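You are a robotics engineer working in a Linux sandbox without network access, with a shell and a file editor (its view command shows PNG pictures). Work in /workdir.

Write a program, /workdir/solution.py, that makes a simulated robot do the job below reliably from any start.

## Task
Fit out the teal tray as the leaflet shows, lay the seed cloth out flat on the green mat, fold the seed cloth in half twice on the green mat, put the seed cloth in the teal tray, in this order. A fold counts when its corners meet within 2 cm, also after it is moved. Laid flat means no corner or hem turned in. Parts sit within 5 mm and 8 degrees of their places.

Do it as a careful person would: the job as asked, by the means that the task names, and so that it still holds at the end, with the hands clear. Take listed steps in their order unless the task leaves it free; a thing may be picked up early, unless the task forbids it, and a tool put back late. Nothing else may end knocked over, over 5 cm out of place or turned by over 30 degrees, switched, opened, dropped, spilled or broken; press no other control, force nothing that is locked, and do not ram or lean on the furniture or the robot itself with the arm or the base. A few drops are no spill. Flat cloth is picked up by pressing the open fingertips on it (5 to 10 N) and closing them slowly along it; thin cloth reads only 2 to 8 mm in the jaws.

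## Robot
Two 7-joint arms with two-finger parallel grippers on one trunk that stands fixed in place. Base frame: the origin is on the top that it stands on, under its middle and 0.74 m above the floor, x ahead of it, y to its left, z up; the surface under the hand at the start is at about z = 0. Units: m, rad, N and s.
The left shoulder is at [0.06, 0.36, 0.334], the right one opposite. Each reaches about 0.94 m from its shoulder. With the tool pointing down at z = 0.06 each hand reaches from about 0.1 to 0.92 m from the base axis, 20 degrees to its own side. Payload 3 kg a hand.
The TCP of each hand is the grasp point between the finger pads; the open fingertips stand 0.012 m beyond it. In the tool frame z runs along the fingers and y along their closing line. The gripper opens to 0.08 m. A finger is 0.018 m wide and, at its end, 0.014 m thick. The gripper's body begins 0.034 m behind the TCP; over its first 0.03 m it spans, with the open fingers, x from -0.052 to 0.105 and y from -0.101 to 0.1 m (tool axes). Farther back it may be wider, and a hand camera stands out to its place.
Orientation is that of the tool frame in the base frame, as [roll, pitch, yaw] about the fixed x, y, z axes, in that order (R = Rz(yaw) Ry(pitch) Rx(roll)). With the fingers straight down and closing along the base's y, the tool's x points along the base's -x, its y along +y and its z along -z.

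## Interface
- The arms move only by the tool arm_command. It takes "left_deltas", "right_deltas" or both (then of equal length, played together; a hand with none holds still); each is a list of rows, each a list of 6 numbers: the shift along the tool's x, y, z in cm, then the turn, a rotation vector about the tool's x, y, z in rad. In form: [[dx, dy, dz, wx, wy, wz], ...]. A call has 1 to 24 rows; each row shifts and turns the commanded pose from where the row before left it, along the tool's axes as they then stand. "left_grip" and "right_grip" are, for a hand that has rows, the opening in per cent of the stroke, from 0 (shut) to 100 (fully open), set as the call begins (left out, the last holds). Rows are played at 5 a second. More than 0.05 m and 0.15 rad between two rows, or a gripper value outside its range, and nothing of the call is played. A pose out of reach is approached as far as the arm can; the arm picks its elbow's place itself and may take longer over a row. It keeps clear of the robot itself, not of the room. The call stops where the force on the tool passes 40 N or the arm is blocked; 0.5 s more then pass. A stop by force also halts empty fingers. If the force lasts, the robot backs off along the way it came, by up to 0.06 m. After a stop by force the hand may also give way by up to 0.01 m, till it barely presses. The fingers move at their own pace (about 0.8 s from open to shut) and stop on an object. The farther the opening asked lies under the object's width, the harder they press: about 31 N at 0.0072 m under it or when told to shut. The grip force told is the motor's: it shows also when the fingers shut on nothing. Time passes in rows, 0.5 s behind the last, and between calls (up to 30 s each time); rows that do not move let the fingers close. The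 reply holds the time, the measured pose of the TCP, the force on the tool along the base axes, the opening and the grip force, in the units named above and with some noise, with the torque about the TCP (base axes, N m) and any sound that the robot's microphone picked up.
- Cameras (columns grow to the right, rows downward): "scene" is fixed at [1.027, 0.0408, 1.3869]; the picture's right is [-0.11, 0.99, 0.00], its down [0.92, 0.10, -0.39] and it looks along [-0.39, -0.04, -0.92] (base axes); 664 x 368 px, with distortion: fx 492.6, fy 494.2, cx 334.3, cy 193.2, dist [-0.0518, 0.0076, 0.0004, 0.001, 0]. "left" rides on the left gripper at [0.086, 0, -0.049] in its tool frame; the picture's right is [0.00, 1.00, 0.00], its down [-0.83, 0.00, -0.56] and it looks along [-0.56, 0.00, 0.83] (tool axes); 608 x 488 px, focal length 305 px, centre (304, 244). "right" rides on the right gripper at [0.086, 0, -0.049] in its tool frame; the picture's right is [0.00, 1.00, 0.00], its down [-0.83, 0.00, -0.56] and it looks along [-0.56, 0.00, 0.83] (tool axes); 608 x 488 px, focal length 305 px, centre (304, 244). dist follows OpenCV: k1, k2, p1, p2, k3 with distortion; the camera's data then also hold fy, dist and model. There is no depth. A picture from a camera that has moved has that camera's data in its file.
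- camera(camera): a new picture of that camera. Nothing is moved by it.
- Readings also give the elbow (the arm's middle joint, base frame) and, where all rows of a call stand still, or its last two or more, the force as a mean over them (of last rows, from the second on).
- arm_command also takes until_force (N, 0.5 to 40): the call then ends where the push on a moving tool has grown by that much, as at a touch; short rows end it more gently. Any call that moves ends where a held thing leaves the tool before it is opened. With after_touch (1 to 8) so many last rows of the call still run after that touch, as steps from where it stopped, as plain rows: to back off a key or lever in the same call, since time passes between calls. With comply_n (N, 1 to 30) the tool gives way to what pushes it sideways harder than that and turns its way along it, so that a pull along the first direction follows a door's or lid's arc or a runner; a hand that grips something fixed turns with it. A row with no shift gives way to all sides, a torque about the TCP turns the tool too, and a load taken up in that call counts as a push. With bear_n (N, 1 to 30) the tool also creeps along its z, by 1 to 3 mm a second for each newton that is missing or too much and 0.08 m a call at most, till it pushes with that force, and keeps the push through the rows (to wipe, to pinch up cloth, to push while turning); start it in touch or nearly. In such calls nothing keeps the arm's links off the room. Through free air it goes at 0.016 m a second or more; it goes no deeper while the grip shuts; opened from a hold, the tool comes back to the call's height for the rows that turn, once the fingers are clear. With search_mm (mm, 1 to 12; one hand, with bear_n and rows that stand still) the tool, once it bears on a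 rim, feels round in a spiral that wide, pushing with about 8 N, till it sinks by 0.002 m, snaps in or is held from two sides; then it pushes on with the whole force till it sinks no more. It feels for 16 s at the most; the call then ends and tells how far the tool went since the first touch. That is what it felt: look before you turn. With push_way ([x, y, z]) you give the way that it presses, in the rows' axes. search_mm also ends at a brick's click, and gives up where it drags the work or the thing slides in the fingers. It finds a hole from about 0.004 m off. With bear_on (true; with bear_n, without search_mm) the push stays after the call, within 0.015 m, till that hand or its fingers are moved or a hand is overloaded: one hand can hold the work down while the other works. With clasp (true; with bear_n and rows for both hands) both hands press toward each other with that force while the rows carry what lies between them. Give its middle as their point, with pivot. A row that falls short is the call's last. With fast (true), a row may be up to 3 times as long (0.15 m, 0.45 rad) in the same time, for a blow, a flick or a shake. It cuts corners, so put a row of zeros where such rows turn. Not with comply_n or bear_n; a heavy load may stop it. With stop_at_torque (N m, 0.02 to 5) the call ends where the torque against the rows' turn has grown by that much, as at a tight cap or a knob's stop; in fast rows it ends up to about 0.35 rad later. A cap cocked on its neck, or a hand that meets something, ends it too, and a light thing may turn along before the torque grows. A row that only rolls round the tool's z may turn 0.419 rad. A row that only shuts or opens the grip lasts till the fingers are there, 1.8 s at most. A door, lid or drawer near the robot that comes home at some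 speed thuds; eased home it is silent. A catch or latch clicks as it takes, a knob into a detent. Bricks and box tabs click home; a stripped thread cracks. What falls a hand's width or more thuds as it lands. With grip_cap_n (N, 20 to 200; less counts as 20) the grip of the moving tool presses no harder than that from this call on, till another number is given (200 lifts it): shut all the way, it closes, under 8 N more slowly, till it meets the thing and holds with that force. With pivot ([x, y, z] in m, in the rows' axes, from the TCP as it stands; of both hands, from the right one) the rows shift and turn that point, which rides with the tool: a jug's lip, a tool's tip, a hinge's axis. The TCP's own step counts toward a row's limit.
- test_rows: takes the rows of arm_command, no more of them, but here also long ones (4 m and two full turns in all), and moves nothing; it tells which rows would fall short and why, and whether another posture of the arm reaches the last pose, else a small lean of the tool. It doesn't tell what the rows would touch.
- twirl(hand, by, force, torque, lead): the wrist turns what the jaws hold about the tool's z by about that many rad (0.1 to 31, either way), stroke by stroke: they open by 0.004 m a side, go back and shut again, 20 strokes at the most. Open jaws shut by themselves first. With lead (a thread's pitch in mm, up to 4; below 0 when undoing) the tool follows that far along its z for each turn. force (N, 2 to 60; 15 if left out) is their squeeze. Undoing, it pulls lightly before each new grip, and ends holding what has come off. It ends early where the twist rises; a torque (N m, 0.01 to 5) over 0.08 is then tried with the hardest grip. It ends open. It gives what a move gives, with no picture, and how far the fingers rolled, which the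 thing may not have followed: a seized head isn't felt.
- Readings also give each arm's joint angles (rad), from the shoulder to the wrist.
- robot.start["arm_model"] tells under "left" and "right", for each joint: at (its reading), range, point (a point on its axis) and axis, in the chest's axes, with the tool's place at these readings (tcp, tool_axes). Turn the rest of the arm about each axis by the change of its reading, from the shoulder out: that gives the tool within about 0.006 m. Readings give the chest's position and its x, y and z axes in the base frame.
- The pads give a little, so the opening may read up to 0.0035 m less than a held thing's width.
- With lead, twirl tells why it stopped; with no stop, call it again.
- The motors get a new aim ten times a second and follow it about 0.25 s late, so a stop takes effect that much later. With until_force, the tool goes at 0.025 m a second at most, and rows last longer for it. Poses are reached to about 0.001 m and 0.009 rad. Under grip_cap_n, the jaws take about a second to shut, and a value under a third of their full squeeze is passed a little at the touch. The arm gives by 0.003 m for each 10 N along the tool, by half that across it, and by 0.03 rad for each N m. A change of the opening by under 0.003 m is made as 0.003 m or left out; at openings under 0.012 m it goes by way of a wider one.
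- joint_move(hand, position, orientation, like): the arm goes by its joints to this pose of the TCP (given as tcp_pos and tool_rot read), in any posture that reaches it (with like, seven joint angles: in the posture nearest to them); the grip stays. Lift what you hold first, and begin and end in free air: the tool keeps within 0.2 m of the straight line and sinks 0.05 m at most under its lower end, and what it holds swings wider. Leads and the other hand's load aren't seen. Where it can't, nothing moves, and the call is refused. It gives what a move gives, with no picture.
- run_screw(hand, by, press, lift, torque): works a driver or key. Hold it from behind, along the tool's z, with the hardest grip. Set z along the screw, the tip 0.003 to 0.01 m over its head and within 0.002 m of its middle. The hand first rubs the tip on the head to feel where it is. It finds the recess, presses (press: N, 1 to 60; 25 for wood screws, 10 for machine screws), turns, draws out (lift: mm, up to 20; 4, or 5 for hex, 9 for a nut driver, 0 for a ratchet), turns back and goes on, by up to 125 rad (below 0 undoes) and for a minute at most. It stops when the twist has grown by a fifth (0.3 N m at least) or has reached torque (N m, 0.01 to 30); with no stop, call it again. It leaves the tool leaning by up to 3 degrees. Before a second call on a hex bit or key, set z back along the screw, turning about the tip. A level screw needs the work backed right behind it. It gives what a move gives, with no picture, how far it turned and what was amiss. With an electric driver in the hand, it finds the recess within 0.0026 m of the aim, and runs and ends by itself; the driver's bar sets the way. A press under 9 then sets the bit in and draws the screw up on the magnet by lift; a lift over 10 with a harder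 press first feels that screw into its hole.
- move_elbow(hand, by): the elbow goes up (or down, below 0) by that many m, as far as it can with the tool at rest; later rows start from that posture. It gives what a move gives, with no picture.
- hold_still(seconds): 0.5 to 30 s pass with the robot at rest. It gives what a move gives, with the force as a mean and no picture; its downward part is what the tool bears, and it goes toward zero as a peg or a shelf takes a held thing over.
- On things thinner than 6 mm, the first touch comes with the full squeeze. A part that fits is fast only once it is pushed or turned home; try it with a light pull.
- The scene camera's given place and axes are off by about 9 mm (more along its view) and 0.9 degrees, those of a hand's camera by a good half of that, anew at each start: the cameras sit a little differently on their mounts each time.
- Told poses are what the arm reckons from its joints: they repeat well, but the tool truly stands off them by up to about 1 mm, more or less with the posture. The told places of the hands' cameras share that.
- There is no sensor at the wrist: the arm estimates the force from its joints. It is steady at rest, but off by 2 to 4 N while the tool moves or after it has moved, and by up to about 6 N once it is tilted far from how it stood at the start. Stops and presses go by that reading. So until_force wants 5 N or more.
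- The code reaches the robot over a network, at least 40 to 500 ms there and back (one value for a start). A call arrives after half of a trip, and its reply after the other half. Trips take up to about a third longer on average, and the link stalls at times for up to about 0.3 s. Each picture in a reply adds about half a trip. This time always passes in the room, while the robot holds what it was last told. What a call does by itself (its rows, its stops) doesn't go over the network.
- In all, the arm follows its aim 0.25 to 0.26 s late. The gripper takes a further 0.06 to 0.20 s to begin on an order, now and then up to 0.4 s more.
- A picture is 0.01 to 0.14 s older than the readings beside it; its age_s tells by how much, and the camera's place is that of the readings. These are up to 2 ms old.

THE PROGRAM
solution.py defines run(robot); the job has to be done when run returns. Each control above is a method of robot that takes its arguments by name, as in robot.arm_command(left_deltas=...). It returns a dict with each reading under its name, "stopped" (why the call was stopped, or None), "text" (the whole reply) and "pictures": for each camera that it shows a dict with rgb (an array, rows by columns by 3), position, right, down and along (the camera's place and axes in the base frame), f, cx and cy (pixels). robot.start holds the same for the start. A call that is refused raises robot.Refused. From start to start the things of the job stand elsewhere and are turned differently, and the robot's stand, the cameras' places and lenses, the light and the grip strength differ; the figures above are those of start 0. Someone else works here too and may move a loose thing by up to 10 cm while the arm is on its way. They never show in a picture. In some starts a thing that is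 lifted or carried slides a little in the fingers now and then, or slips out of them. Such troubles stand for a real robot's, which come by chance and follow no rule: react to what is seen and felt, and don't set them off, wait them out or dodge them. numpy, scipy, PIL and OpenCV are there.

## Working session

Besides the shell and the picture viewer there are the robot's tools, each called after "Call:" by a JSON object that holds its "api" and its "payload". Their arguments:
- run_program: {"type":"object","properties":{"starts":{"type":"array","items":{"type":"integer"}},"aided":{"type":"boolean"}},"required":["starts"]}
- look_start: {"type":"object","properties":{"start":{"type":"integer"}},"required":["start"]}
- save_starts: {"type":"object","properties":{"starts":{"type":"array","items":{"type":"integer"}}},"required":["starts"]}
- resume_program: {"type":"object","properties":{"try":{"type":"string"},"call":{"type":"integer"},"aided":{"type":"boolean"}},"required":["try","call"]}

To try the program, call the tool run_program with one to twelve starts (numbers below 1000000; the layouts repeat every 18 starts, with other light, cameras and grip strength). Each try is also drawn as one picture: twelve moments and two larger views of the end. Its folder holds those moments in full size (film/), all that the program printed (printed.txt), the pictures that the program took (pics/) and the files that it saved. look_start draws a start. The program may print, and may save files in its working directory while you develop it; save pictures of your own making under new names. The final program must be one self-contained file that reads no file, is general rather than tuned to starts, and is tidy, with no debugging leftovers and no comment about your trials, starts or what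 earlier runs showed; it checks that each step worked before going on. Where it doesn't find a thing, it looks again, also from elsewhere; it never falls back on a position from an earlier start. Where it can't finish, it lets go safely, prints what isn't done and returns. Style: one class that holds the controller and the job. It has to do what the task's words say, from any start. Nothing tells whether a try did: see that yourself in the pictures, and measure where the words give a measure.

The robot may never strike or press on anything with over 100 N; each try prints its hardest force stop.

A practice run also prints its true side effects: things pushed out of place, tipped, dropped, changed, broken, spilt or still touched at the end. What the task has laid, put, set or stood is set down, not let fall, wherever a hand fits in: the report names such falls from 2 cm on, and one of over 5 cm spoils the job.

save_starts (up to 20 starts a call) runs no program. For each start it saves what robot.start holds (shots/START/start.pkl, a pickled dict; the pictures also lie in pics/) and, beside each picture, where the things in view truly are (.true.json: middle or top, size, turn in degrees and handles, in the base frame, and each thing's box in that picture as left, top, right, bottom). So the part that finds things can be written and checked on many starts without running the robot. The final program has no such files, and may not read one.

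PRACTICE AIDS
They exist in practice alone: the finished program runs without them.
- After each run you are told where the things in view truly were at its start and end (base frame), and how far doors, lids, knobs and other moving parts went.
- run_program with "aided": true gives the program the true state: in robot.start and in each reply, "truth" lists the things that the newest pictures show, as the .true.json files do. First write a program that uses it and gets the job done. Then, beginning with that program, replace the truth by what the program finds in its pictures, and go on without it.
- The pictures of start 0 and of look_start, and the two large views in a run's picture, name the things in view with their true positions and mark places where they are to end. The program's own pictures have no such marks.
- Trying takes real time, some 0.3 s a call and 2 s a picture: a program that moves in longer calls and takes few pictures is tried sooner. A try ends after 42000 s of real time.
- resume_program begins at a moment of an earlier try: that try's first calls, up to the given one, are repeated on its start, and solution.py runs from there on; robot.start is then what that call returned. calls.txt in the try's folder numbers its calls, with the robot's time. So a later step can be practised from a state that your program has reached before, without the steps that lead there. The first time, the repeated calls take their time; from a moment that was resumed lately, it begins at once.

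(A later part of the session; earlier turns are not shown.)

View /workdir/v/a.png

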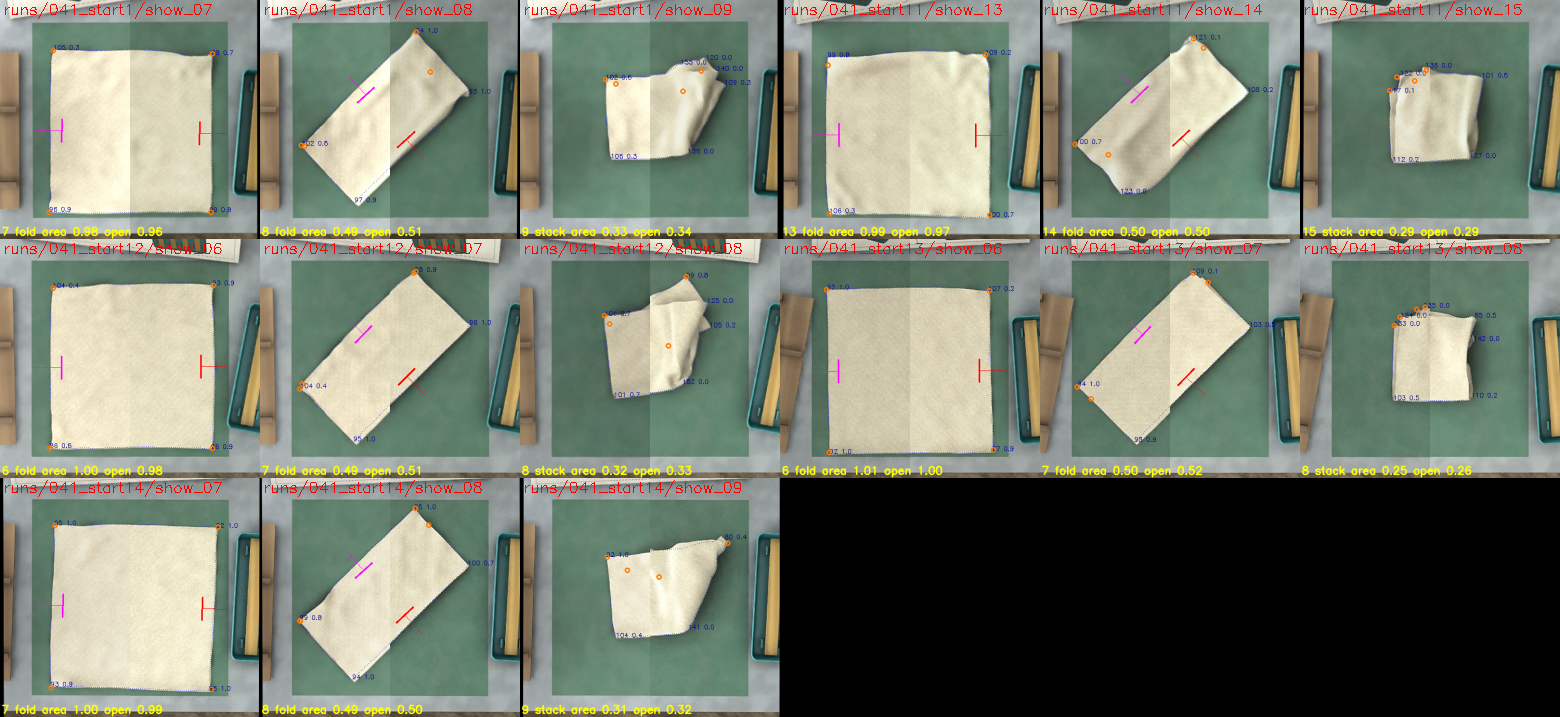

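```bash
cd /workdir && wc -l src/*.py dev/*.py && cat src/a_head.py src/e_class.py
```

```text
   154 src/a_head.py
   167 src/b_vision.py
   160 src/c_parts_vision.py
   152 src/d_cloth_vision.py
   206 src/e_class.py
   321 src/f_parts.py
   258 src/g_cloth.py
    52 dev/base.py
   117 dev/dbg.py
    22 dev/e1.py
    23 dev/e2.py
    18 dev/e3.py
    22 dev/e4.py
     7 dev/ed.py
    13 dev/mont.py
    25 dev/r_all.py
    16 dev/r_cloth.py
     5 dev/r_flat.py
    13 dev/r_parts.py
    17 dev/t_cal.py
    20 dev/t_cl.py
    18 dev/t_hand.py
    14 dev/t_label.py
    24 dev/t_pair.py
    22 dev/t_parts.py
    13 dev/t_pk.py
    13 dev/t_pk2.py
    16 dev/t_pk3.py
    26 dev/t_size.py
    56 dev/tools.py
    28 dev/x1.py
    28 dev/x2.py
    12 dev/x3.py
    45 dev/x4.py
    46 dev/x5.py
    22 dev/x6.py
    60 dev/x7.py
    52 dev/x8.py
    47 dev/x9.py
    21 dev/y1.py
    33 dev/z1.py
    37 dev/z2.py
    47 dev/z3.py
    45 dev/z4.py
    49 dev/z5.py
    51 dev/z6.py
    17 dev/zlib.py
  2630 total
"""Fit out the sprouting tray, lay the seed cloth flat, fold it twice and put it in the tray."""
from itertools import combinations, product
from types import SimpleNamespace

import cv2
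import numpy as np
from scipy.optimize import least_squares
from scipy.spatial.transform import Rotation

HANDS = ("left", "right")
SIDE = {"left": 1.0, "right": -1.0}
OTHER = {"left": "right", "right": "left"}
UP = np.array([0.0, 0.0, 1.0])

# The hand, in its tool frame (m).
TIP = 0.012
STROKE = 0.08
CAMERA_MOUNT = np.array([0.086, 0.0, -0.049])
FLIP = np.diag([-1.0, 1.0, -1.0])
HAND_BOXES = (((-0.034, -0.101, -0.12), (0.034, 0.101, -0.034)),
              ((-0.052, -0.025, -0.12), (0.105, 0.025, -0.034)))
REACH = 0.79
SAFE_HEIGHT = 0.17

# The things of the job (m).
CLOTH = 0.313
LAYER = 0.0012
TRAY = np.array([0.229, 0.229, 0.031])
TRAY_FLOOR = 0.004
SLOTS = (0.078, 0.026, -0.026, -0.078)
POCKET = np.array([-0.1218, 0.0])
POCKET_FLOOR = 0.012
POCKET_THROAT = 0.0295
BOARD = np.array([0.3, 0.2, 0.008])
RIBS = (-0.04, 0.1)
HOLDER = np.array([-0.1395, 0.03])
LATH = np.array([0.218, 0.024, 0.012])
PLATE = np.array([0.002, 0.056, 0.032])
STAKE = np.array([0.002, 0.014, 0.05])
PLATE_HEIGHT = STAKE[2] + PLATE[2] / 2

# A pinch across a hem: how far inside it the inner fingertip stands, and the opening (m).
HEM_DEPTH = 0.034
HEM_OPENING = 0.044
# The same for a pinch across the spine of the folded cloth, and the opening for a ridge in its middle.
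SPINE_DEPTH = 0.06
SPINE_OPENING = 0.068
RIDGE_OPENING = 0.04

# The two folds: the way the hands face as they take the cloth, their lean apart, and as they lay
# it down their lean ahead, their last height and how far they drag it.
FOLDS = (SimpleNamespace(facing=0.0, apart=0.0, lean=0.0, height=0.008, drag=0.04, longer=0.0),
         SimpleNamespace(facing=-np.pi / 4, apart=0.2, lean=0.75, height=0.043, drag=0.06, longer=0.002))

# The mat's colour as log(G/R), log(G/B); every picture is balanced to it.
MAT_CHROMA = np.array([0.27, 0.16])


# ---------------------------------------------------------------- geometry

def unit(v):
    v = np.asarray(v, float)
    return v / np.maximum(np.linalg.norm(v, axis=-1, keepdims=True), 1e-12)


def wrap(angle, period=2 * np.pi):
    return (angle + period / 2) % period - period / 2


def ramp(values, low, high):
    return np.clip((values - low) / (high - low), 0, 1)


def heading(v):
    return float(np.arctan2(v[1], v[0]))


def way(angle):
    return np.array([np.cos(angle), np.sin(angle)])


def cross(a, b):
    return a[..., 0] * b[..., 1] - a[..., 1] * b[..., 0]


def at(xy, z):
    xy = np.asarray(xy, float)[..., :2]
    return np.concatenate([xy, np.broadcast_to(z, xy.shape[:-1])[..., None]], -1)


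def turned(yaw, pitch=0.0, roll=0.0):
    return Rotation.from_euler("xyz", [roll, pitch, yaw]).as_matrix()


def pose(xy, z, yaw, pitch=0.0, roll=0.0):
    """A hand's pose: fingers down, the camera behind them as seen along yaw.

    Pitch swings the fingertips ahead and roll swings them to the left. Yaw is not wrapped.
    """
    return np.array([xy[0], xy[1], z, yaw, pitch, roll], float)


def tool_axes(p):
    return Rotation.from_euler("yxz", [-p[4], p[5], p[3]]).as_matrix() @ FLIP


def raised(p, by):
    return p + [0, 0, by, 0, 0, 0]


def shifted(p, by):
    return p + [by[0], by[1], 0, 0, 0, 0]


def left_of(v):
    return np.array([-v[1], v[0]])


def beside(place, offset, z):
    """The upright place at an offset in a thing's own level axes."""
    return pose(place[:2] + turned(place[3])[:2, :2] @ offset, z, place[3])


def bringing(held, goal):
    """The hand's pose that has a thing at a goal, given the thing's place in the hand's upright axes."""
    p = pose(goal, goal[2], goal[3] - held[3], held[4] - goal[4], goal[5])
    p[:3] -= tool_axes(p) @ FLIP @ held[:3]
    return p


def camera_pose(xy, z, yaw, pitch=0.0, roll=0.0):
    """The pose that puts a hand's camera at a point."""
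    p = pose(xy, z, yaw, pitch, roll)
    p[:3] -= tool_axes(p) @ CAMERA_MOUNT
    return p


def outline(corners, spacing, inset=0.0):
    """Points along a level polygon (anticlockwise), with their tangents and outward normals."""
    points, tangents = [], []
    for a, b in zip(corners, np.roll(corners, -1, 0)):
        length = np.linalg.norm(b - a)
        steps = np.linspace(inset, length - inset, spacing)[:, None]
        points.append(a + steps * unit(b - a))
        tangents.append(np.tile(unit(b - a), (spacing, 1)))
    tangents = np.vstack(tangents)
    return np.vstack(points), tangents, np.cross(tangents, UP)


def rectangle(centre, yaw, length, width, z=0.0):
    signs = np.array([[-1, -1], [1, -1], [1, 1], [-1, 1]])
    return at(np.asarray(centre)[:2] + (signs * [length / 2, width / 2]) @ turned(yaw)[:2, :2].T, z)


# ---------------------------------------------------------------- room for the hands

def hand_points(p):
    """Points on the hand's body and camera at a pose."""
    local = [np.array(list(product(*(np.linspace(a, b, n) for a, b, n in zip(low, high, counts)))))
             for (low, high), counts in zip(HAND_BOXES, ((3, 9, 3), (7, 3, 3)))]
    return p[:3] + np.vstack(local) @ tool_axes(p).T


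def finger_points(p, opening):
    """Points on the ends of the two fingers at a pose."""
    spans = [sign * (opening / 2 + thick) for sign in (-1, 1) for thick in (0.0, 0.007, 0.014)]
    return p[:3] + np.array(list(product((-0.009, 0.0, 0.009), spans, (TIP,)))) @ tool_axes(p).T


def beyond_box(points, place, size):
    """Roughly how far points are beside an upright box."""
    return (np.abs((points[:, :2] - place[:2]) @ turned(place[3])[:2, :2]) - np.array(size[:2]) / 2).max(1)


def shoulder(hand):
    return np.array([0.06, 0.36 * SIDE[hand]])


def arm_of(hand, p):
    """From the shoulder to the wrist, as seen from above."""
    return p[:2] - 0.3 * tool_axes(p)[:2, 2] - shoulder(hand)


def in_reach(hand, p, margin=0.3):
    """Whether the wrist gets to a pose, and the last joint is in range there."""
    arm = arm_of(hand, p)
    twist = SIDE[hand] * (p[3] - heading(arm))
    return 0.27 < np.linalg.norm(arm) < REACH and -3.64 + margin < twist < 2.07 - margin


def gap_between(left, right):
    """Roughly the least room between the two hands and forearms."""
    hands, arms = [], []
    for hand, p in zip(HANDS, (left, right)):
        hands.append(hand_points(p))
        wrist = p[:3] - 0.31 * tool_axes(p)[:, 2]
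        back = shoulder(hand) - wrist[:2]
        rise = np.interp(np.linalg.norm(back), (0.35, 0.6, 0.8), (1.3, 0.6, 0.15))
        forearm = [wrist + at(unit(back) * d, rise * max(d - 0.09, 0.0)) for d in np.linspace(0, 0.33, 12)]
        arms.append(np.vstack([np.linspace(p[:3] - 0.13 * tool_axes(p)[:, 2], wrist, 7), forearm]))

    def least(a, b):
        return np.linalg.norm(a[:, None] - b, axis=-1).min()

    return min(least(*hands) - 0.005, least(*arms) - 0.115,
               least(hands[0], arms[1]) - 0.06, least(hands[1], arms[0]) - 0.06)


def hem_grip(hem, inward, yaw, depth=HEM_DEPTH, opening=HEM_OPENING, thickness=0.0):
    """A pinch across a hem: one fingertip stays on the cloth while the other scrapes the hem up to it."""
    roll = thickness / (opening + 0.014) * np.sign(cross(way(yaw), inward))
    return SimpleNamespace(pose=pose(hem + (depth - opening / 2) * inward, TIP + 0.01, yaw, 0.0, roll),
                           opening=opening, follow=opening / 2 * inward)


def plain_grip(point, yaw, opening, pitch=0.0):
    """A pinch that gathers the cloth from both sides."""
    return SimpleNamespace(pose=pose(point, TIP + 0.01, yaw, pitch), opening=opening, follow=np.zeros(2))


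class Trouble(Exception):
    """A step of the job did not work."""


class Slip(Trouble):
    """A hand lost what it held."""


class SproutingTrayJob:
    """The controller and the job."""

    def __init__(self, robot):
        self.robot = robot
        self.state = robot.start
        self.aim = {hand: np.zeros(6) for hand in HANDS}
        self.aim = {hand: self.measured(hand) for hand in HANDS}
        self.gains = {hand: np.ones(3, np.float32) for hand in HANDS}
        self.mounts = {hand: np.zeros(6) for hand in HANDS}
        self.mat = self.leaflet = self.tray = self.board = self.label = self.clearance = None
        self.laths = []
        self.misses = []

    # ------------------------------------------------------------ motion

    def measured(self, hand):
        axes = Rotation.from_euler("xyz", self.state[hand + "_tool_rot"]).as_matrix()
        pitch, roll, yaw = Rotation.from_matrix(axes @ FLIP).as_euler("yxz")
        p = self.state[hand + "_tcp_pos"]
        return pose(p, p[2], self.aim[hand][3] + wrap(yaw - self.aim[hand][3]), -pitch, roll)

    def width(self, hand):
        return self.state[hand + "_gripper_width"]

    def force(self, hand):
        return np.array(self.state.get(hand + "_mean force", self.state[hand + "_force"]))

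    def move(self, paths, step=0.045, opening=None, rest=0, **options):
        """Move hands together through their poses; returns why they were stopped, if they were."""
        paths = {hand: np.vstack([self.aim[hand], path]) for hand, path in paths.items()}
        poses = {hand: [path[0]] for hand, path in paths.items()}
        for leg in range(1, len(next(iter(paths.values())))):
            spans = [path[leg] - path[leg - 1] for path in paths.values()]
            count = max(max(np.linalg.norm(s[:3]) / step, np.hypot(s[3], np.hypot(s[4], s[5])) / 0.125) for s in spans)
            for hand, path in paths.items():
                poses[hand] += list(np.linspace(path[leg - 1], path[leg], max(1, int(np.ceil(count))) + 1)[1:])
        rows = {hand: [self.row(a, b) for a, b in zip(line, line[1:])] + [[0.0] * 6] * rest
                for hand, line in poses.items()}
        if opening is not None:
            options.update({hand + "_grip": float(np.clip(100 * opening / STROKE, 0, 100)) for hand in paths})
        for first in range(0, len(next(iter(rows.values()))), 24):
            self.state = self.robot.arm_command(**{hand + "_deltas": line[first:first + 24]
                                                   for hand, line in rows.items()}, **options)
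            for hand, line in poses.items():
                self.aim[hand] = line[min(first + 24, len(line) - 1)]
                reached = self.measured(hand)
                if self.state["stopped"] or "bear_n" in options or np.linalg.norm((reached - self.aim[hand])[:3]) > 0.008:
                    self.aim[hand] = reached
            if self.state["stopped"]:
                break
        return self.state["stopped"]

    @staticmethod
    def row(start, end):
        axes = tool_axes(start)
        turn = Rotation.from_matrix(axes.T @ tool_axes(end)).as_rotvec()
        return [float(v) for v in (*(100 * (end - start)[:3] @ axes), *turn)]

    def holds(self, hand):
        return self.width(hand) > 0.0008

    def carry(self, paths, **options):
        """Move hands that hold something, and go no further if they lose it or are stopped."""
        stopped = self.move(paths, **options)
        if not all(self.holds(hand) for hand in paths):
            raise Slip("what was held slipped from the fingers")
        if stopped and "until_force" not in options:
            raise Trouble(stopped)

    def stay(self, hands, rows=1, **options):
        return self.move({hand: self.aim[hand] for hand in hands}, rest=rows - 1, **options)

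    def unwind(self):
        """Bring raised arms that have wound themselves round at the shoulder back to their plain posture."""
        for hand, p in self.aim.items():
            if abs(self.state[hand + "_joint angles"][2]) > 0.55 and p[2] > 0.16:
                out = SIDE[hand] * heading(arm_of(hand, p))
                try:
                    self.state = self.robot.joint_move(
                        hand=hand, position=p[:3].tolist(), like=[-out, 0.0, 0.0, 2.2, 0.0, 1.0, SIDE[hand] * p[3] - out],
                        orientation=Rotation.from_matrix(tool_axes(p)).as_euler("xyz").tolist())
                except self.robot.Refused:
                    continue

    def look(self, hand):
        return self.corrected(make_view(self.robot.camera(camera=hand)["pictures"][hand], hand, self.width(hand)))

    def corrected(self, view):
        view.rgb = np.where(view.rgb.min(-1, keepdims=True) > 250, view.rgb, view.rgb * self.gains[view.hand])
        return remounted(view, self.mounts[view.hand])

    def boxes(self, skip=None):
        """The rigid things on the table, as places and sizes of boxes that stand on it."""
        boxes = [(lath, (*LATH[:2], lath_ends(lath)[:, 2].max() + LATH[2] / 2)) for lath in self.laths if lath is not skip]
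        if self.board is not None:
            boxes += [(self.board, BOARD)] + [(beside(self.board, (x, 0.0), 0.0), (0.008, BOARD[1], 0.016)) for x in RIBS]
        if self.tray is not None:
            boxes += [(self.tray, (*TRAY[:2], TRAY_FLOOR)), (beside(self.tray, POCKET, 0.0), (0.014, 0.026, 0.034))]
            for sign in (-1, 1):
                boxes += [(beside(self.tray, (0.113 * sign, 0.0), 0.0), (0.004, *TRAY[1:])),
                          (beside(self.tray, (0.0, 0.113 * sign), 0.0), (TRAY[0], 0.004, TRAY[2]))]
        if self.label is not None and self.label is not skip:
            boxes.append((self.label, (0.01, PLATE[1], self.label[2] + PLATE[2] / 2)))
        return boxes

    def room_at(self, p, opening=None, skip=None):
        """The least room between a hand and the rigid things; its fingers count if an opening is given."""
        points = hand_points(p) if opening is None else np.vstack([hand_points(p), finger_points(p, opening)])
        rooms = [points[:, 1].min() - (self.mat[1] - 0.65)]
        if self.leaflet is not None:
            ahead = points[:, :2] @ self.leaflet.normal - self.leaflet.depth + 0.48 * points[:, 2]
            aside = np.abs(points[:, 1] - self.mat[1]) - 0.28
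            rooms.append(np.max([0.9 * ahead, aside, points[:, 2] - 0.27], 0).min())
        rooms += [np.maximum(beyond_box(points, place, size), points[:, 2] - size[2]).min() for place, size in self.boxes(skip)]
        return min(rooms)

    # ------------------------------------------------------------ finding the way about

    def survey(self):
        """Find the mat, and calibrate both cameras on its edges."""
        self.move({hand: camera_pose((0.44, 0.24 * SIDE[hand]), 0.40, 0.0, -0.3) for hand in HANDS}, opening=STROKE)
        views = [self.look(hand) for hand in HANDS]
        mat = locate_mat(views)
        if mat is None:
            raise Trouble("the green mat was not found")
        for ahead, aside, z, yaw in ((0.0, 0.26, 0.27, 1.57), (0.15, 0.2, 0.32, 2.6)):
            self.move({hand: camera_pose(mat[:2] + [ahead, aside * SIDE[hand]], z, -yaw * SIDE[hand], -0.1)
                       for hand in HANDS})
            views += [self.look(hand) for hand in HANDS]
        self.gains, self.mounts, self.mat, share = calibrate(views, mat)
```

```bash
cd /workdir && cat src/g_cloth.py src/d_cloth_vision.py
```

```text
    # ------------------------------------------------------------ handling the cloth

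    def watch_pose(self, hand):
        return camera_pose(self.mat[:2] + [0.0, 0.2 * SIDE[hand]], 0.41, -SIDE[hand] * np.pi / 2, -0.05)

    def rest_pose(self, hand):
        return pose(self.mat[:2] + [-0.05, 0.38 * SIDE[hand]], 0.3, -SIDE[hand] * np.pi / 2)

    def see_cloth(self):
        self.move({hand: self.watch_pose(hand) for hand in HANDS}, opening=STROKE)
        views = [self.look(hand) for hand in HANDS]
        self.unwind()
        self.leaflet = locate_leaflet(views, self.mat) or self.leaflet
        edge = cloth_outline(views, self.mat, self.leaflet)
        if edge is None:
            raise Trouble("the cloth was not found")
        return edge

    def can_pinch(self, hand, grip):
        on_table = np.abs(grip.pose[1] - self.mat[1]) < 0.2 and grip.pose[0] < self.mat[0] + 0.21
        return on_table and in_reach(hand, grip.pose) and self.room_at(grip.pose, grip.opening) > 0.003

    def grips_at(self, hand, edge, tip):
        """The ways in which a hand can pinch a tip of the cloth, each with a cost."""
        grips = []
        for sign in (1, -1):
            near, hem, far = edge[(tip.index + sign * np.array([4, 10, 22])) % len(edge)]
            inward = sign * left_of(unit(far - near))
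            width = chord(edge, hem, inward)
            for yaw in heading(far - near) + np.pi * np.arange(-2, 3):
                grips.append((0.0, hem_grip(hem, inward, yaw) if width > 0.03 else
                              plain_grip(hem + inward * width / 2, yaw, 0.046)))
        for yaw in heading(tip.inward) + np.pi * np.arange(-2, 3):
            grips.append((0.5 * (tip.angle > 75), plain_grip(tip.point + 0.022 * tip.inward, yaw, 0.046)))
        return [(cost + sum(0.6 for p in self.misses if np.linalg.norm((p - grip.pose)[:4] * [1, 1, 0, 0.03]) < 0.012), grip)
                for cost, grip in grips if self.can_pinch(hand, grip)]

    def pinch(self, grips, force=8, creeps=0):
        """Press the open fingertips on the cloth, close them, at first in some small steps, and lift a little."""
        idle = {hand: [self.rest_pose(hand)] * 2 for hand in HANDS if hand not in grips}
        openings = {hand + "_grip": 100 * grip.opening / STROKE for hand, grip in grips.items()}
        self.move({**idle, **{hand: [raised(grip.pose, 0.15), raised(grip.pose, 0.025)] for hand, grip in grips.items()}},
                  **openings)
        self.move({hand: grip.pose for hand, grip in grips.items()}, step=0.013)
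        self.stay(grips, 3 * force // 2 - 6, bear_n=force)
        LOG('pressed', self)
        for creep in range(creeps):
            self.stay(grips, 1, opening=RIDGE_OPENING - 0.004 * (creep + 1), bear_n=force)
        self.move({hand: shifted(self.aim[hand], grip.follow) for hand, grip in grips.items()},
                  step=0.0112, rest=2, opening=0.0, bear_n=force)
        LOG('pinch', self)
        self.move({hand: raised(self.aim[hand], 0.012) for hand in grips}, opening=0.0, rest=1)
        LOG('lifted', self)
        missed = [grip.pose for hand, grip in grips.items() if not self.holds(hand)]
        if missed:
            self.misses += missed
            self.let_go(grips)
        return not missed

    def let_go(self, hands):
        self.stay(hands, 1, opening=0.04)
        self.move({hand: raised(self.aim[hand], 0.1) for hand in hands})

    def smooth_down(self, hands, ahead, layers):
        """Let go of a hem that was laid down moving ahead, and stroke it flat with the rear finger."""
        opening, lean = 0.03, 0.3
        self.stay(hands, 1, opening=opening)
        SNAP(self, 'open', hands)
        paths = {}
        for hand in hands:
            start = self.aim[hand]
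            tilted = pose((0, 0), 0, start[3], 0, lean * np.sign(cross(way(start[3]), ahead)))
            tips = finger_points(tilted, opening)
            heel = tips[np.argsort(tips[:, 2])[:2]].mean(0)
            paths[hand] = [shifted(raised(tilted, layers * LAYER + z - heel[2]), start[:2] + s * ahead - heel[:2])
                           for s, z in ((-0.022, 0.012), (-0.002, 0.011), (0.014, 0.007), (0.022, 0.003))]
        self.move(paths, step=0.01)
        self.stay(hands, 2, bear_n=6)
        LOG('smoothed', self)
        self.move({hand: [raised(self.aim[hand], 0.03), (raised(self.aim[hand], 0.11)) * [1, 1, 1, 1, 0, 0]] for hand in hands})

    # ------------------------------------------------------------ laying the cloth flat

    def choose_tip(self, edge):
        """The grip for one hand on the tip that sticks out most."""
        options = [(cost - 12 * np.linalg.norm(tip.point - edge.mean(0)) - 4 * tip.point[0] + 0.01 * tip.angle
                    + 0.4 * (way(grip.pose[3]) @ tip.inward < 0) + 0.1 * abs(grip.pose[3] + SIDE[hand] * 2.3)
                    - SIDE[hand] * self.mat[1], hand, grip)
                   for tip in cloth_tips(edge) for hand in HANDS for cost, grip in self.grips_at(hand, edge, tip)]
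        if not options:
            raise Trouble("no part of the cloth can be reached")
        _, hand, grip = min(options, key=lambda option: option[0])
        return {hand: grip}

    def choose_pair(self, edge, held):
        """The grips for both hands on the most promising two tips, or None."""
        pairs = [(pair_worth(edge, a, b, held), a, b) for a, b in combinations(cloth_tips(edge), 2)]
        best, choice = 0.25, None
        for worth, a, b in sorted(pairs, key=lambda pair: -pair[0]):
            for on_left, on_right in ((a, b), (b, a)) if worth > best else ():
                swing = wrap(np.pi / 2 - heading(on_left.point - on_right.point))
                for (cost_l, left), (cost_r, right) in product(self.grips_at("left", edge, on_left),
                                                               self.grips_at("right", edge, on_right)):
                    askew = abs(left.pose[3] + swing + np.pi / 2) + abs(right.pose[3] + swing - np.pi / 2)
                    score = worth - 0.3 * (cost_l + cost_r) - 0.07 * askew - 0.03 * abs(swing)
                    if score > best and abs(swing) < 2.0 and min(
                            gap_between(shifted(left.pose, k * left.follow), shifted(right.pose, k * right.follow))
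                            for k in (0, 1)) > 0.015:
                        best, choice = score, {"left": left, "right": right}
        return choice

    def trail(self, hand):
        """Let the cloth hang from one hand, and trail it across the mat; returns where it was let go."""
        side, mat = SIDE[hand], self.mat[:2]
        other = "right" if hand == "left" else "left"
        yaw = -side * 2.3
        self.move({other: self.rest_pose(other)})
        start = mat + [-0.17, -0.17 * side]
        start = shoulder(hand) + unit(start - shoulder(hand)) * min(np.linalg.norm(start - shoulder(hand)), 0.64)
        end = mat + [0.145, 0.14 * side]
        self.carry({hand: [raised(self.aim[hand], 0.04), pose(mat + [-0.05, 0.0], 0.32, yaw), pose(start, 0.44, yaw)]}, rest=3)
        self.carry({hand: [pose(end + 0.15 * (start - end), 0.05, yaw), pose(end, 0.028, yaw)]}, step=0.03)
        self.let_go([hand])
        return [end]

    def spread(self):
        """Let the cloth hang taut between both hands, and trail it across the mat; returns where it was let go."""
        left, right = self.aim["left"], self.aim["right"]
        middle, span = (left[:2] + right[:2]) / 2, np.linalg.norm(left[:2] - right[:2])
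        start = heading(left - right)
        swing = wrap(np.pi / 2 - start)
        askew = {hand: np.clip(self.aim[hand][3] + swing + SIDE[hand] * np.pi / 2, -1.5, 1.5) for hand in HANDS}

        def line(ahead, z, width, share):
            return {hand: pose(self.mat[:2] + [ahead, SIDE[hand] * width / 2], z,
                               share * askew[hand] - SIDE[hand] * np.pi / 2) for hand in HANDS}

        share = next((k for k in (1.0, 0.7, 0.4) if gap_between(*line(0.0, 0.4, span, k).values()) > 0.03), 0.0)
        top = line(-0.12, 0.40, span, share)
        self.carry({hand: [pose(middle + k * (self.mat[:2] + [-0.12, 0.0] - middle) + SIDE[hand] * span / 2 * way(start + k * swing),
                                0.03 + 0.37 * k ** 0.7, self.aim[hand][3] + k * (top[hand][3] - self.aim[hand][3]))
                           for k in (0.03, 0.25, 0.5, 0.75, 1.0)] for hand in HANDS})
        LOG('up', self)
        self.carry(line(-0.12, 0.40, CLOTH + 0.02, share), step=0.01, until_force=5)
        LOG('stretched', self)
        span = self.aim["left"][1] - self.aim["right"][1] - 0.006
        if span > CLOTH + 0.008:
            raise Slip("the hands hold opposite corners")
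        self.carry(line(-0.245, 0.40, span, share), step=0.025, rest=3)
        self.carry({hand: [line(ahead, z, span, share)[hand] for ahead, z in ((-0.24, 0.39), (-0.225, 0.37), (0.09, 0.045))]
                    for hand in HANDS}, step=0.03)
        self.carry(line(0.147, 0.024, span, share), step=0.015)
        LOG('laid', self)
        held = [self.aim[hand][:2] for hand in HANDS]
        if span > CLOTH - 0.07 and share * max(map(abs, askew.values())) < 0.6:
            self.smooth_down(HANDS, way(0.0), 1)
        else:
            self.let_go(HANDS)
        return held

    def lay_flat(self):
        """Open the cloth out pass by pass; returns its outline once it lies flat."""
        held, areas = [], []
        for _ in range(PASSES):
            edge = self.see_cloth()
            if lies_flat(edge):
                SHOW(self, edge, {}, 'FLAT')
                return edge
            areas.append(area_of(edge) / CLOTH ** 2)
            stuck = len(areas) > 2 and max(areas[-3:]) < min(0.65, areas[-3] + 0.05)
            grips = self.choose_pair(edge, held) if areas[-1] > 0.19 and not stuck else None
            grips = grips or self.choose_tip(edge)
            SHOW(self, edge, {h: g.pose for h, g in grips.items()})
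            if not self.pinch(grips):
                continue
            self.misses = []
            try:
                held = self.spread() if len(grips) == 2 else self.trail(*grips)
            except Slip:
                LOG('slip', self)
                held = self.recover_cloth()
            if len(held) < 2:
                areas = []
        raise Trouble("the cloth would not lie flat")

    def recover_cloth(self):
        """After a slip, trail the cloth out with a hand that still holds it."""
        holding = sorted((hand for hand in HANDS if self.holds(hand) and self.width(hand) < 0.02), key=self.width)
        if holding:
            self.stay([hand for hand in HANDS if hand != holding[0]], 1, opening=STROKE)
            try:
                return self.trail(holding[0])
            except Slip:
                pass
        self.let_go(HANDS)
        return []

    # ------------------------------------------------------------ folding the cloth

    def fold(self, edge, fold):
        """Lift the cloth by its middle line, so that its halves hang together, and trail it down again."""
        corners = four_corners(edge)
        left, right = (end_of(corners, sign * way(fold.facing + np.pi / 2)).mean(0) for sign in (1, -1))
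        facing, half = heading(left - right) - np.pi / 2, max(np.linalg.norm(left - right) / 2 - 0.02, 0.058)
        middle = (left + right) / 2 - fold.longer * way(facing)
        ahead, flap = fold.facing + np.pi / 4, (CLOTH - RIDGE_OPENING) / 2

        def line(centre, yaw, z, lean=0.0, wider=0.0):
            return {hand: pose(centre + SIDE[hand] * (half + wider) * way(yaw + np.pi / 2), TIP + z,
                               yaw - SIDE[hand] * np.pi / 2, fold.apart, -SIDE[hand] * lean) for hand in HANDS}

        def before_end(short, z, lean):
            return line(self.mat[:2] + [0.01, 0.0] + (flap - CLOTH / 4 - short) * way(ahead), ahead, z, lean * fold.lean)

        def through(*stops):
            return {hand: [stop[hand] for stop in stops] for hand in HANDS}

        self.move(line(middle, facing, 0.21, wider=0.05))
        SHOW(self, edge, line(middle, facing, 0.0), 'fold')
        if not self.pinch({hand: plain_grip(p, p[3], RIDGE_OPENING, fold.apart) for hand, p in line(middle, facing, 0.0).items()}, 9, 4):
            return
        half = np.linalg.norm((self.aim["left"] - self.aim["right"])[:2]) / 2
        self.carry(through(line(middle, facing, flap + 0.015)), step=0.02, rest=2)
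        self.carry(through(before_end(flap + fold.drag + 0.02, flap + 0.03, 0.0)), step=0.02, rest=4)
        CN(self, 'hang', ahead)
        self.carry(through(before_end(flap + fold.drag + 0.005, flap + 0.02, 0.15), before_end(fold.drag + 0.04, 0.065, 1.0),
                           before_end(fold.drag / 2 + 0.015, fold.height / 3 + 0.04, 1.0), before_end(0.01, fold.height, 1.0)), step=0.02)
        LOG('laid', self); CN(self, 'laid', ahead)
        self.move(before_end(0.0, fold.height, 1.0), opening=0.03, rest=2)
        self.move(through(before_end(-0.03, fold.height + 0.035, 1.0), line(self.mat[:2], ahead, 0.19, wider=0.05)), step=0.03)

    # ------------------------------------------------------------ putting the cloth in the tray

    def stow(self, edge, ahead):
        """Take the folded cloth by its spine, which lies ahead, turn it towards the tray and drag it in over the rim."""
        hand = "left"
        spine = end_of(four_corners(edge), way(ahead))
        inward = left_of(unit(spine[0] - spine[1]))
        near = edge[np.abs(cross(inward, edge - spine.mean(0))) < 0.015] - spine.mean(0)
        grip = hem_grip(spine.mean(0) + (near @ inward).min() * inward, inward, heading(-inward) - np.pi / 2,
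                        SPINE_DEPTH, SPINE_OPENING, 0.0045)
        if not self.pinch({hand: grip}, 10):
            return
        CN(self, 'spine', ahead)

        def in_tray(across, z):
            return beside(self.tray, (0.008, across), TIP + z)

        tail = self.aim[hand][:2] + 0.075 * inward
        goal = in_tray((tail - self.tray[:2]) @ left_of(way(self.tray[3])) + 0.02, 0.0)
        turns = np.linspace(pose(tail, TIP + 0.055, grip.pose[3]), raised(goal, 0.055), 7)
        self.carry({hand: [shifted(p, 0.075 * left_of(way(p[3]))) for p in turns]}, step=0.015)
        CN(self, 'turned', np.pi / 2)
        self.carry({hand: [in_tray(-0.08, 0.055), in_tray(-0.02, 0.048), in_tray(0.027, 0.027)]}, step=0.015)
        LOG('stowed', self)
        self.move({hand: in_tray(0.057, 0.027)}, step=0.008, opening=SPINE_OPENING, rest=1)
        self.move({hand: raised(self.aim[hand], 0.14)})
# ---------------------------------------------------------------- the cloth

def pale_mask(rgb):
    """Cream cloth and paper, as against the grey table, the mat, wood and the tray."""
    red, blue = chroma(rgb, 1.0)
    bright = cv2.GaussianBlur(rgb, (0, 0), 1.0).min(-1) > 232
    return (bright | ((blue - red > 0.07) & (blue - red < 0.34))) & (red < 0.08)


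def locate_leaflet(views, mat):
    """The line of the leaflet's foot, as its outward normal and its distance along that, or None."""
    grid = table_grid(mat[:2] + [-0.36, -0.26], mat[:2] + [-0.08, 0.26], 0.002)
    falls = []
    for view in views:
        light = hide_fingers(view, np.log(cv2.GaussianBlur(view.rgb[..., 0], (0, 0), 1.0) + 4))
        light = sample(light, project(view, at(grid, 0.0)), np.nan)
        falls.append(np.clip((light[:-4] - light[4:]) / 0.15, -1, 1))
    fall = np.nan_to_num(np.fmin.reduce(falls))
    points = grid[2:-2]
    off_mat_edge = np.abs((points - mat[:2]) @ way(mat[2]) + mat[3] / 2) > 0.007
    points, fall = points[(fall > 0.3) & off_mat_edge], fall[(fall > 0.3) & off_mat_edge]
    lines = []
    for angle in np.radians(np.arange(-35, 35.1, 0.5)):
        votes = np.convolve(np.histogram(points @ way(angle), 250, (0.1, 0.6), weights=fall)[0], np.ones(4), "same")
        lines.append((votes.max(), angle, 0.104 + 0.002 * votes.argmax()))
    votes, angle, depth = max(lines)
    return SimpleNamespace(normal=way(angle), depth=depth) if votes > 200 else None


def cloth_outline(views, mat, leaflet, beyond=None):
    """The outline of the cloth on the table, anticlockwise in 2 mm steps, or None.

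    With beyond, a point and a direction, only the part that lies ahead of that point counts.
    """
    grid = table_grid(mat[:2] - [0.26, 0.32], mat[:2] + [0.22, 0.32], 0.001)
    on_mat = np.abs((grid - mat[:2]) @ turned(mat[2])[:2, :2]).max(-1) < mat[3] / 2 - 0.003
    maps = []
    for view in views:
        pixels = project(view, at(grid, 0.002))
        smooth = cv2.GaussianBlur(view.rgb, (0, 0), 0.7)
        redness = hide_fingers(view, (smooth[..., 0] + 4) / (smooth[..., 1] + 4))
        over_mat = np.clip((sample(redness, pixels, np.nan) - 0.80) / 0.24, 0, 1)
        over_table = sample(hide_fingers(view, pale_mask(view.rgb)), pixels, np.nan)
        maps.append(np.where(on_mat, over_mat, over_table))
    maps = np.array(maps)
    cloth = (np.nan_to_num(maps, nan=1.0).min(0) > 0.5) & np.isfinite(maps).any(0)
    if leaflet is not None:
        cloth &= grid @ leaflet.normal > leaflet.depth + 0.004
    if beyond is not None:
        cloth &= (grid - beyond[0]) @ beyond[1] > 0
    cloth = cv2.morphologyEx(cloth.astype(np.uint8), cv2.MORPH_CLOSE, np.ones((3, 3)))
    cloth = cv2.morphologyEx(cloth, cv2.MORPH_OPEN, np.ones((4, 4)), anchor=(1, 1))
    count, labels = cv2.connectedComponents(cloth)
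    if count < 2:
        return None
    edge = contour_of(labels == 1 + np.bincount(labels[on_mat], minlength=count)[1:].argmax(), grid)
    if abs(area_of(edge)) < 0.002:
        return None
    edge = edge if area_of(edge) > 0 else edge[::-1]
    edge = np.mean([np.roll(edge, k, 0) for k in (-1, 0, 1)], 0)
    run = np.append(0, np.cumsum(np.linalg.norm(np.roll(edge, -1, 0) - edge, axis=1)))
    steps = np.linspace(0, run[-1], round(run[-1] / 0.002), endpoint=False)
    return np.column_stack([np.interp(steps, run, np.append(edge[:, k], edge[0, k])) for k in (0, 1)])


def inner_angles(edge, span):
    ahead, behind = np.roll(edge, -span, 0) - edge, np.roll(edge, span, 0) - edge
    return np.degrees(np.arctan2(cross(ahead, behind), (ahead * behind).sum(1)) % (2 * np.pi))


def cloth_tips(edge):
    """The outline's pointed places, each with how much it looks like a free corner of the cloth."""
    fine, coarse = inner_angles(edge, 8), inner_angles(edge, 17)
    mean = 0.6 * fine + 0.4 * coarse
    lowest = np.min([np.roll(mean, k) for k in range(-9, 10)], 0)
    tips = []
    for k in np.flatnonzero((mean <= lowest) & (mean < 158)):
        inward = unit(unit(edge[(k + 14) % len(edge)] - edge[k]) + unit(edge[k - 14] - edge[k]))
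        square = np.exp(-((fine[k] - 96) / 16) ** 2 - ((coarse[k] - 92) / 13) ** 2)
        sharp = 0.45 / (1 + np.exp((min(fine[k], coarse[k]) - 100) / 8))
        tips.append(SimpleNamespace(index=k, point=edge[k], inward=inward, angle=mean[k],
                                    corner=max(square, sharp, 0.03)))
    return tips


def hem_between(edge, a, b):
    """How far the outline strays from the straight line between two of its tips."""
    if (b.index - a.index) % len(edge) > len(edge) / 2:
        a, b = b, a
    part = np.roll(edge, -a.index, 0)[:(b.index - a.index) % len(edge) + 1]
    return np.abs(cross(unit(b.point - a.point), part - a.point)).max()




def four_corners(edge):
    """The corners of a roughly rectangular outline, anticlockwise."""
    turn = np.radians(cv2.minAreaRect(edge.astype(np.float32))[2])
    return np.array([edge[np.argmax(edge @ way(turn + (k + 0.5) * np.pi / 2))] for k in range(4)])


def shape_of(edge):
    """An outline as a quadrangle: its sides, its bluntest corner and its deepest dent."""
    corners = four_corners(edge)
    sides = np.roll(corners, -1, 0) - corners
    inside = np.min([cross(unit(side), edge - corner) for corner, side in zip(corners, sides)], 0)
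    angles = inner_angles(edge, 8)[[np.argmin(np.linalg.norm(edge - corner, axis=1)) for corner in corners]]
    return SimpleNamespace(corners=corners, sides=np.linalg.norm(sides, axis=1), bluntest=angles.max(),
                           dent=inside.max(), bulge=-inside.min(), area=area_of(edge) / CLOTH ** 2)


def lies_flat(edge):
    shape = shape_of(edge)
    return shape.area > 0.94 and shape.sides.min() > 0.955 * CLOTH and shape.bluntest < 120 and shape.dent < 0.012


def end_of(corners, direction):
    """The two corners that lie farthest in a direction, the left one first."""
    pair = corners[np.argsort(corners @ direction)[2:]]
    return pair[np.argsort(-pair @ left_of(direction))]


def chord(edge, point, direction):
    """How far the cloth reaches from a point of its outline, up to 6 cm."""
    polygon = edge.astype(np.float32)
    return next((d for d in np.arange(0.008, 0.06, 0.002)
                 if cv2.pointPolygonTest(polygon, tuple(map(float, point + d * direction)), False) < 0), 0.06)


def pair_worth(edge, a, b, held):
    """How much stretching the cloth between two tips promises, given where it was last let go.

    The best is two neighbouring corners, the next best a corner and a far point of its hem. The
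    tip that trailed last is a corner, and the line to it from a single held point a diagonal.
    """
    span = np.linalg.norm(a.point - b.point)
    if not 0.13 < span < 1.07 * CLOTH:
        return 0.0
    corner, was_held, aside = [a.corner, b.corner], [False, False], 1.0
    if len(held):
        away = np.linalg.norm(edge - held[0], axis=1) if len(held) == 1 else np.abs(cross(unit(held[0] - held[1]), edge - held[1]))
        for k, tip in enumerate((a, b)):
            trailing = np.clip(1 - (away.max() - away[tip.index]) / 0.06, 0, 1)
            was_held[k] = away[tip.index] < 0.045
            corner[k] = 0.6 * corner[k] if was_held[k] else max(corner[k], 0.9 * trailing * (tip.angle < 125))
        if len(held) == 1:
            axis = unit(edge[away.argmax()] - held[0])
            aside = np.clip(max(abs(cross(axis, tip.point - held[0])) for tip in (a, b)) / 0.08, 0.1, 1)
    straight = np.exp(-(hem_between(edge, a, b) / 0.018) ** 2)
    neighbours = corner[0] * corner[1] * np.exp(-((span - CLOTH) / 0.05) ** 2)
    worth = min(span / CLOTH, 1) * (0.25 + max(corner)) * (0.55 + 0.45 * straight) + neighbours + 0.3 * min(corner)
    return worth * aside * (0.3 if all(was_held) else 1.0)
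```

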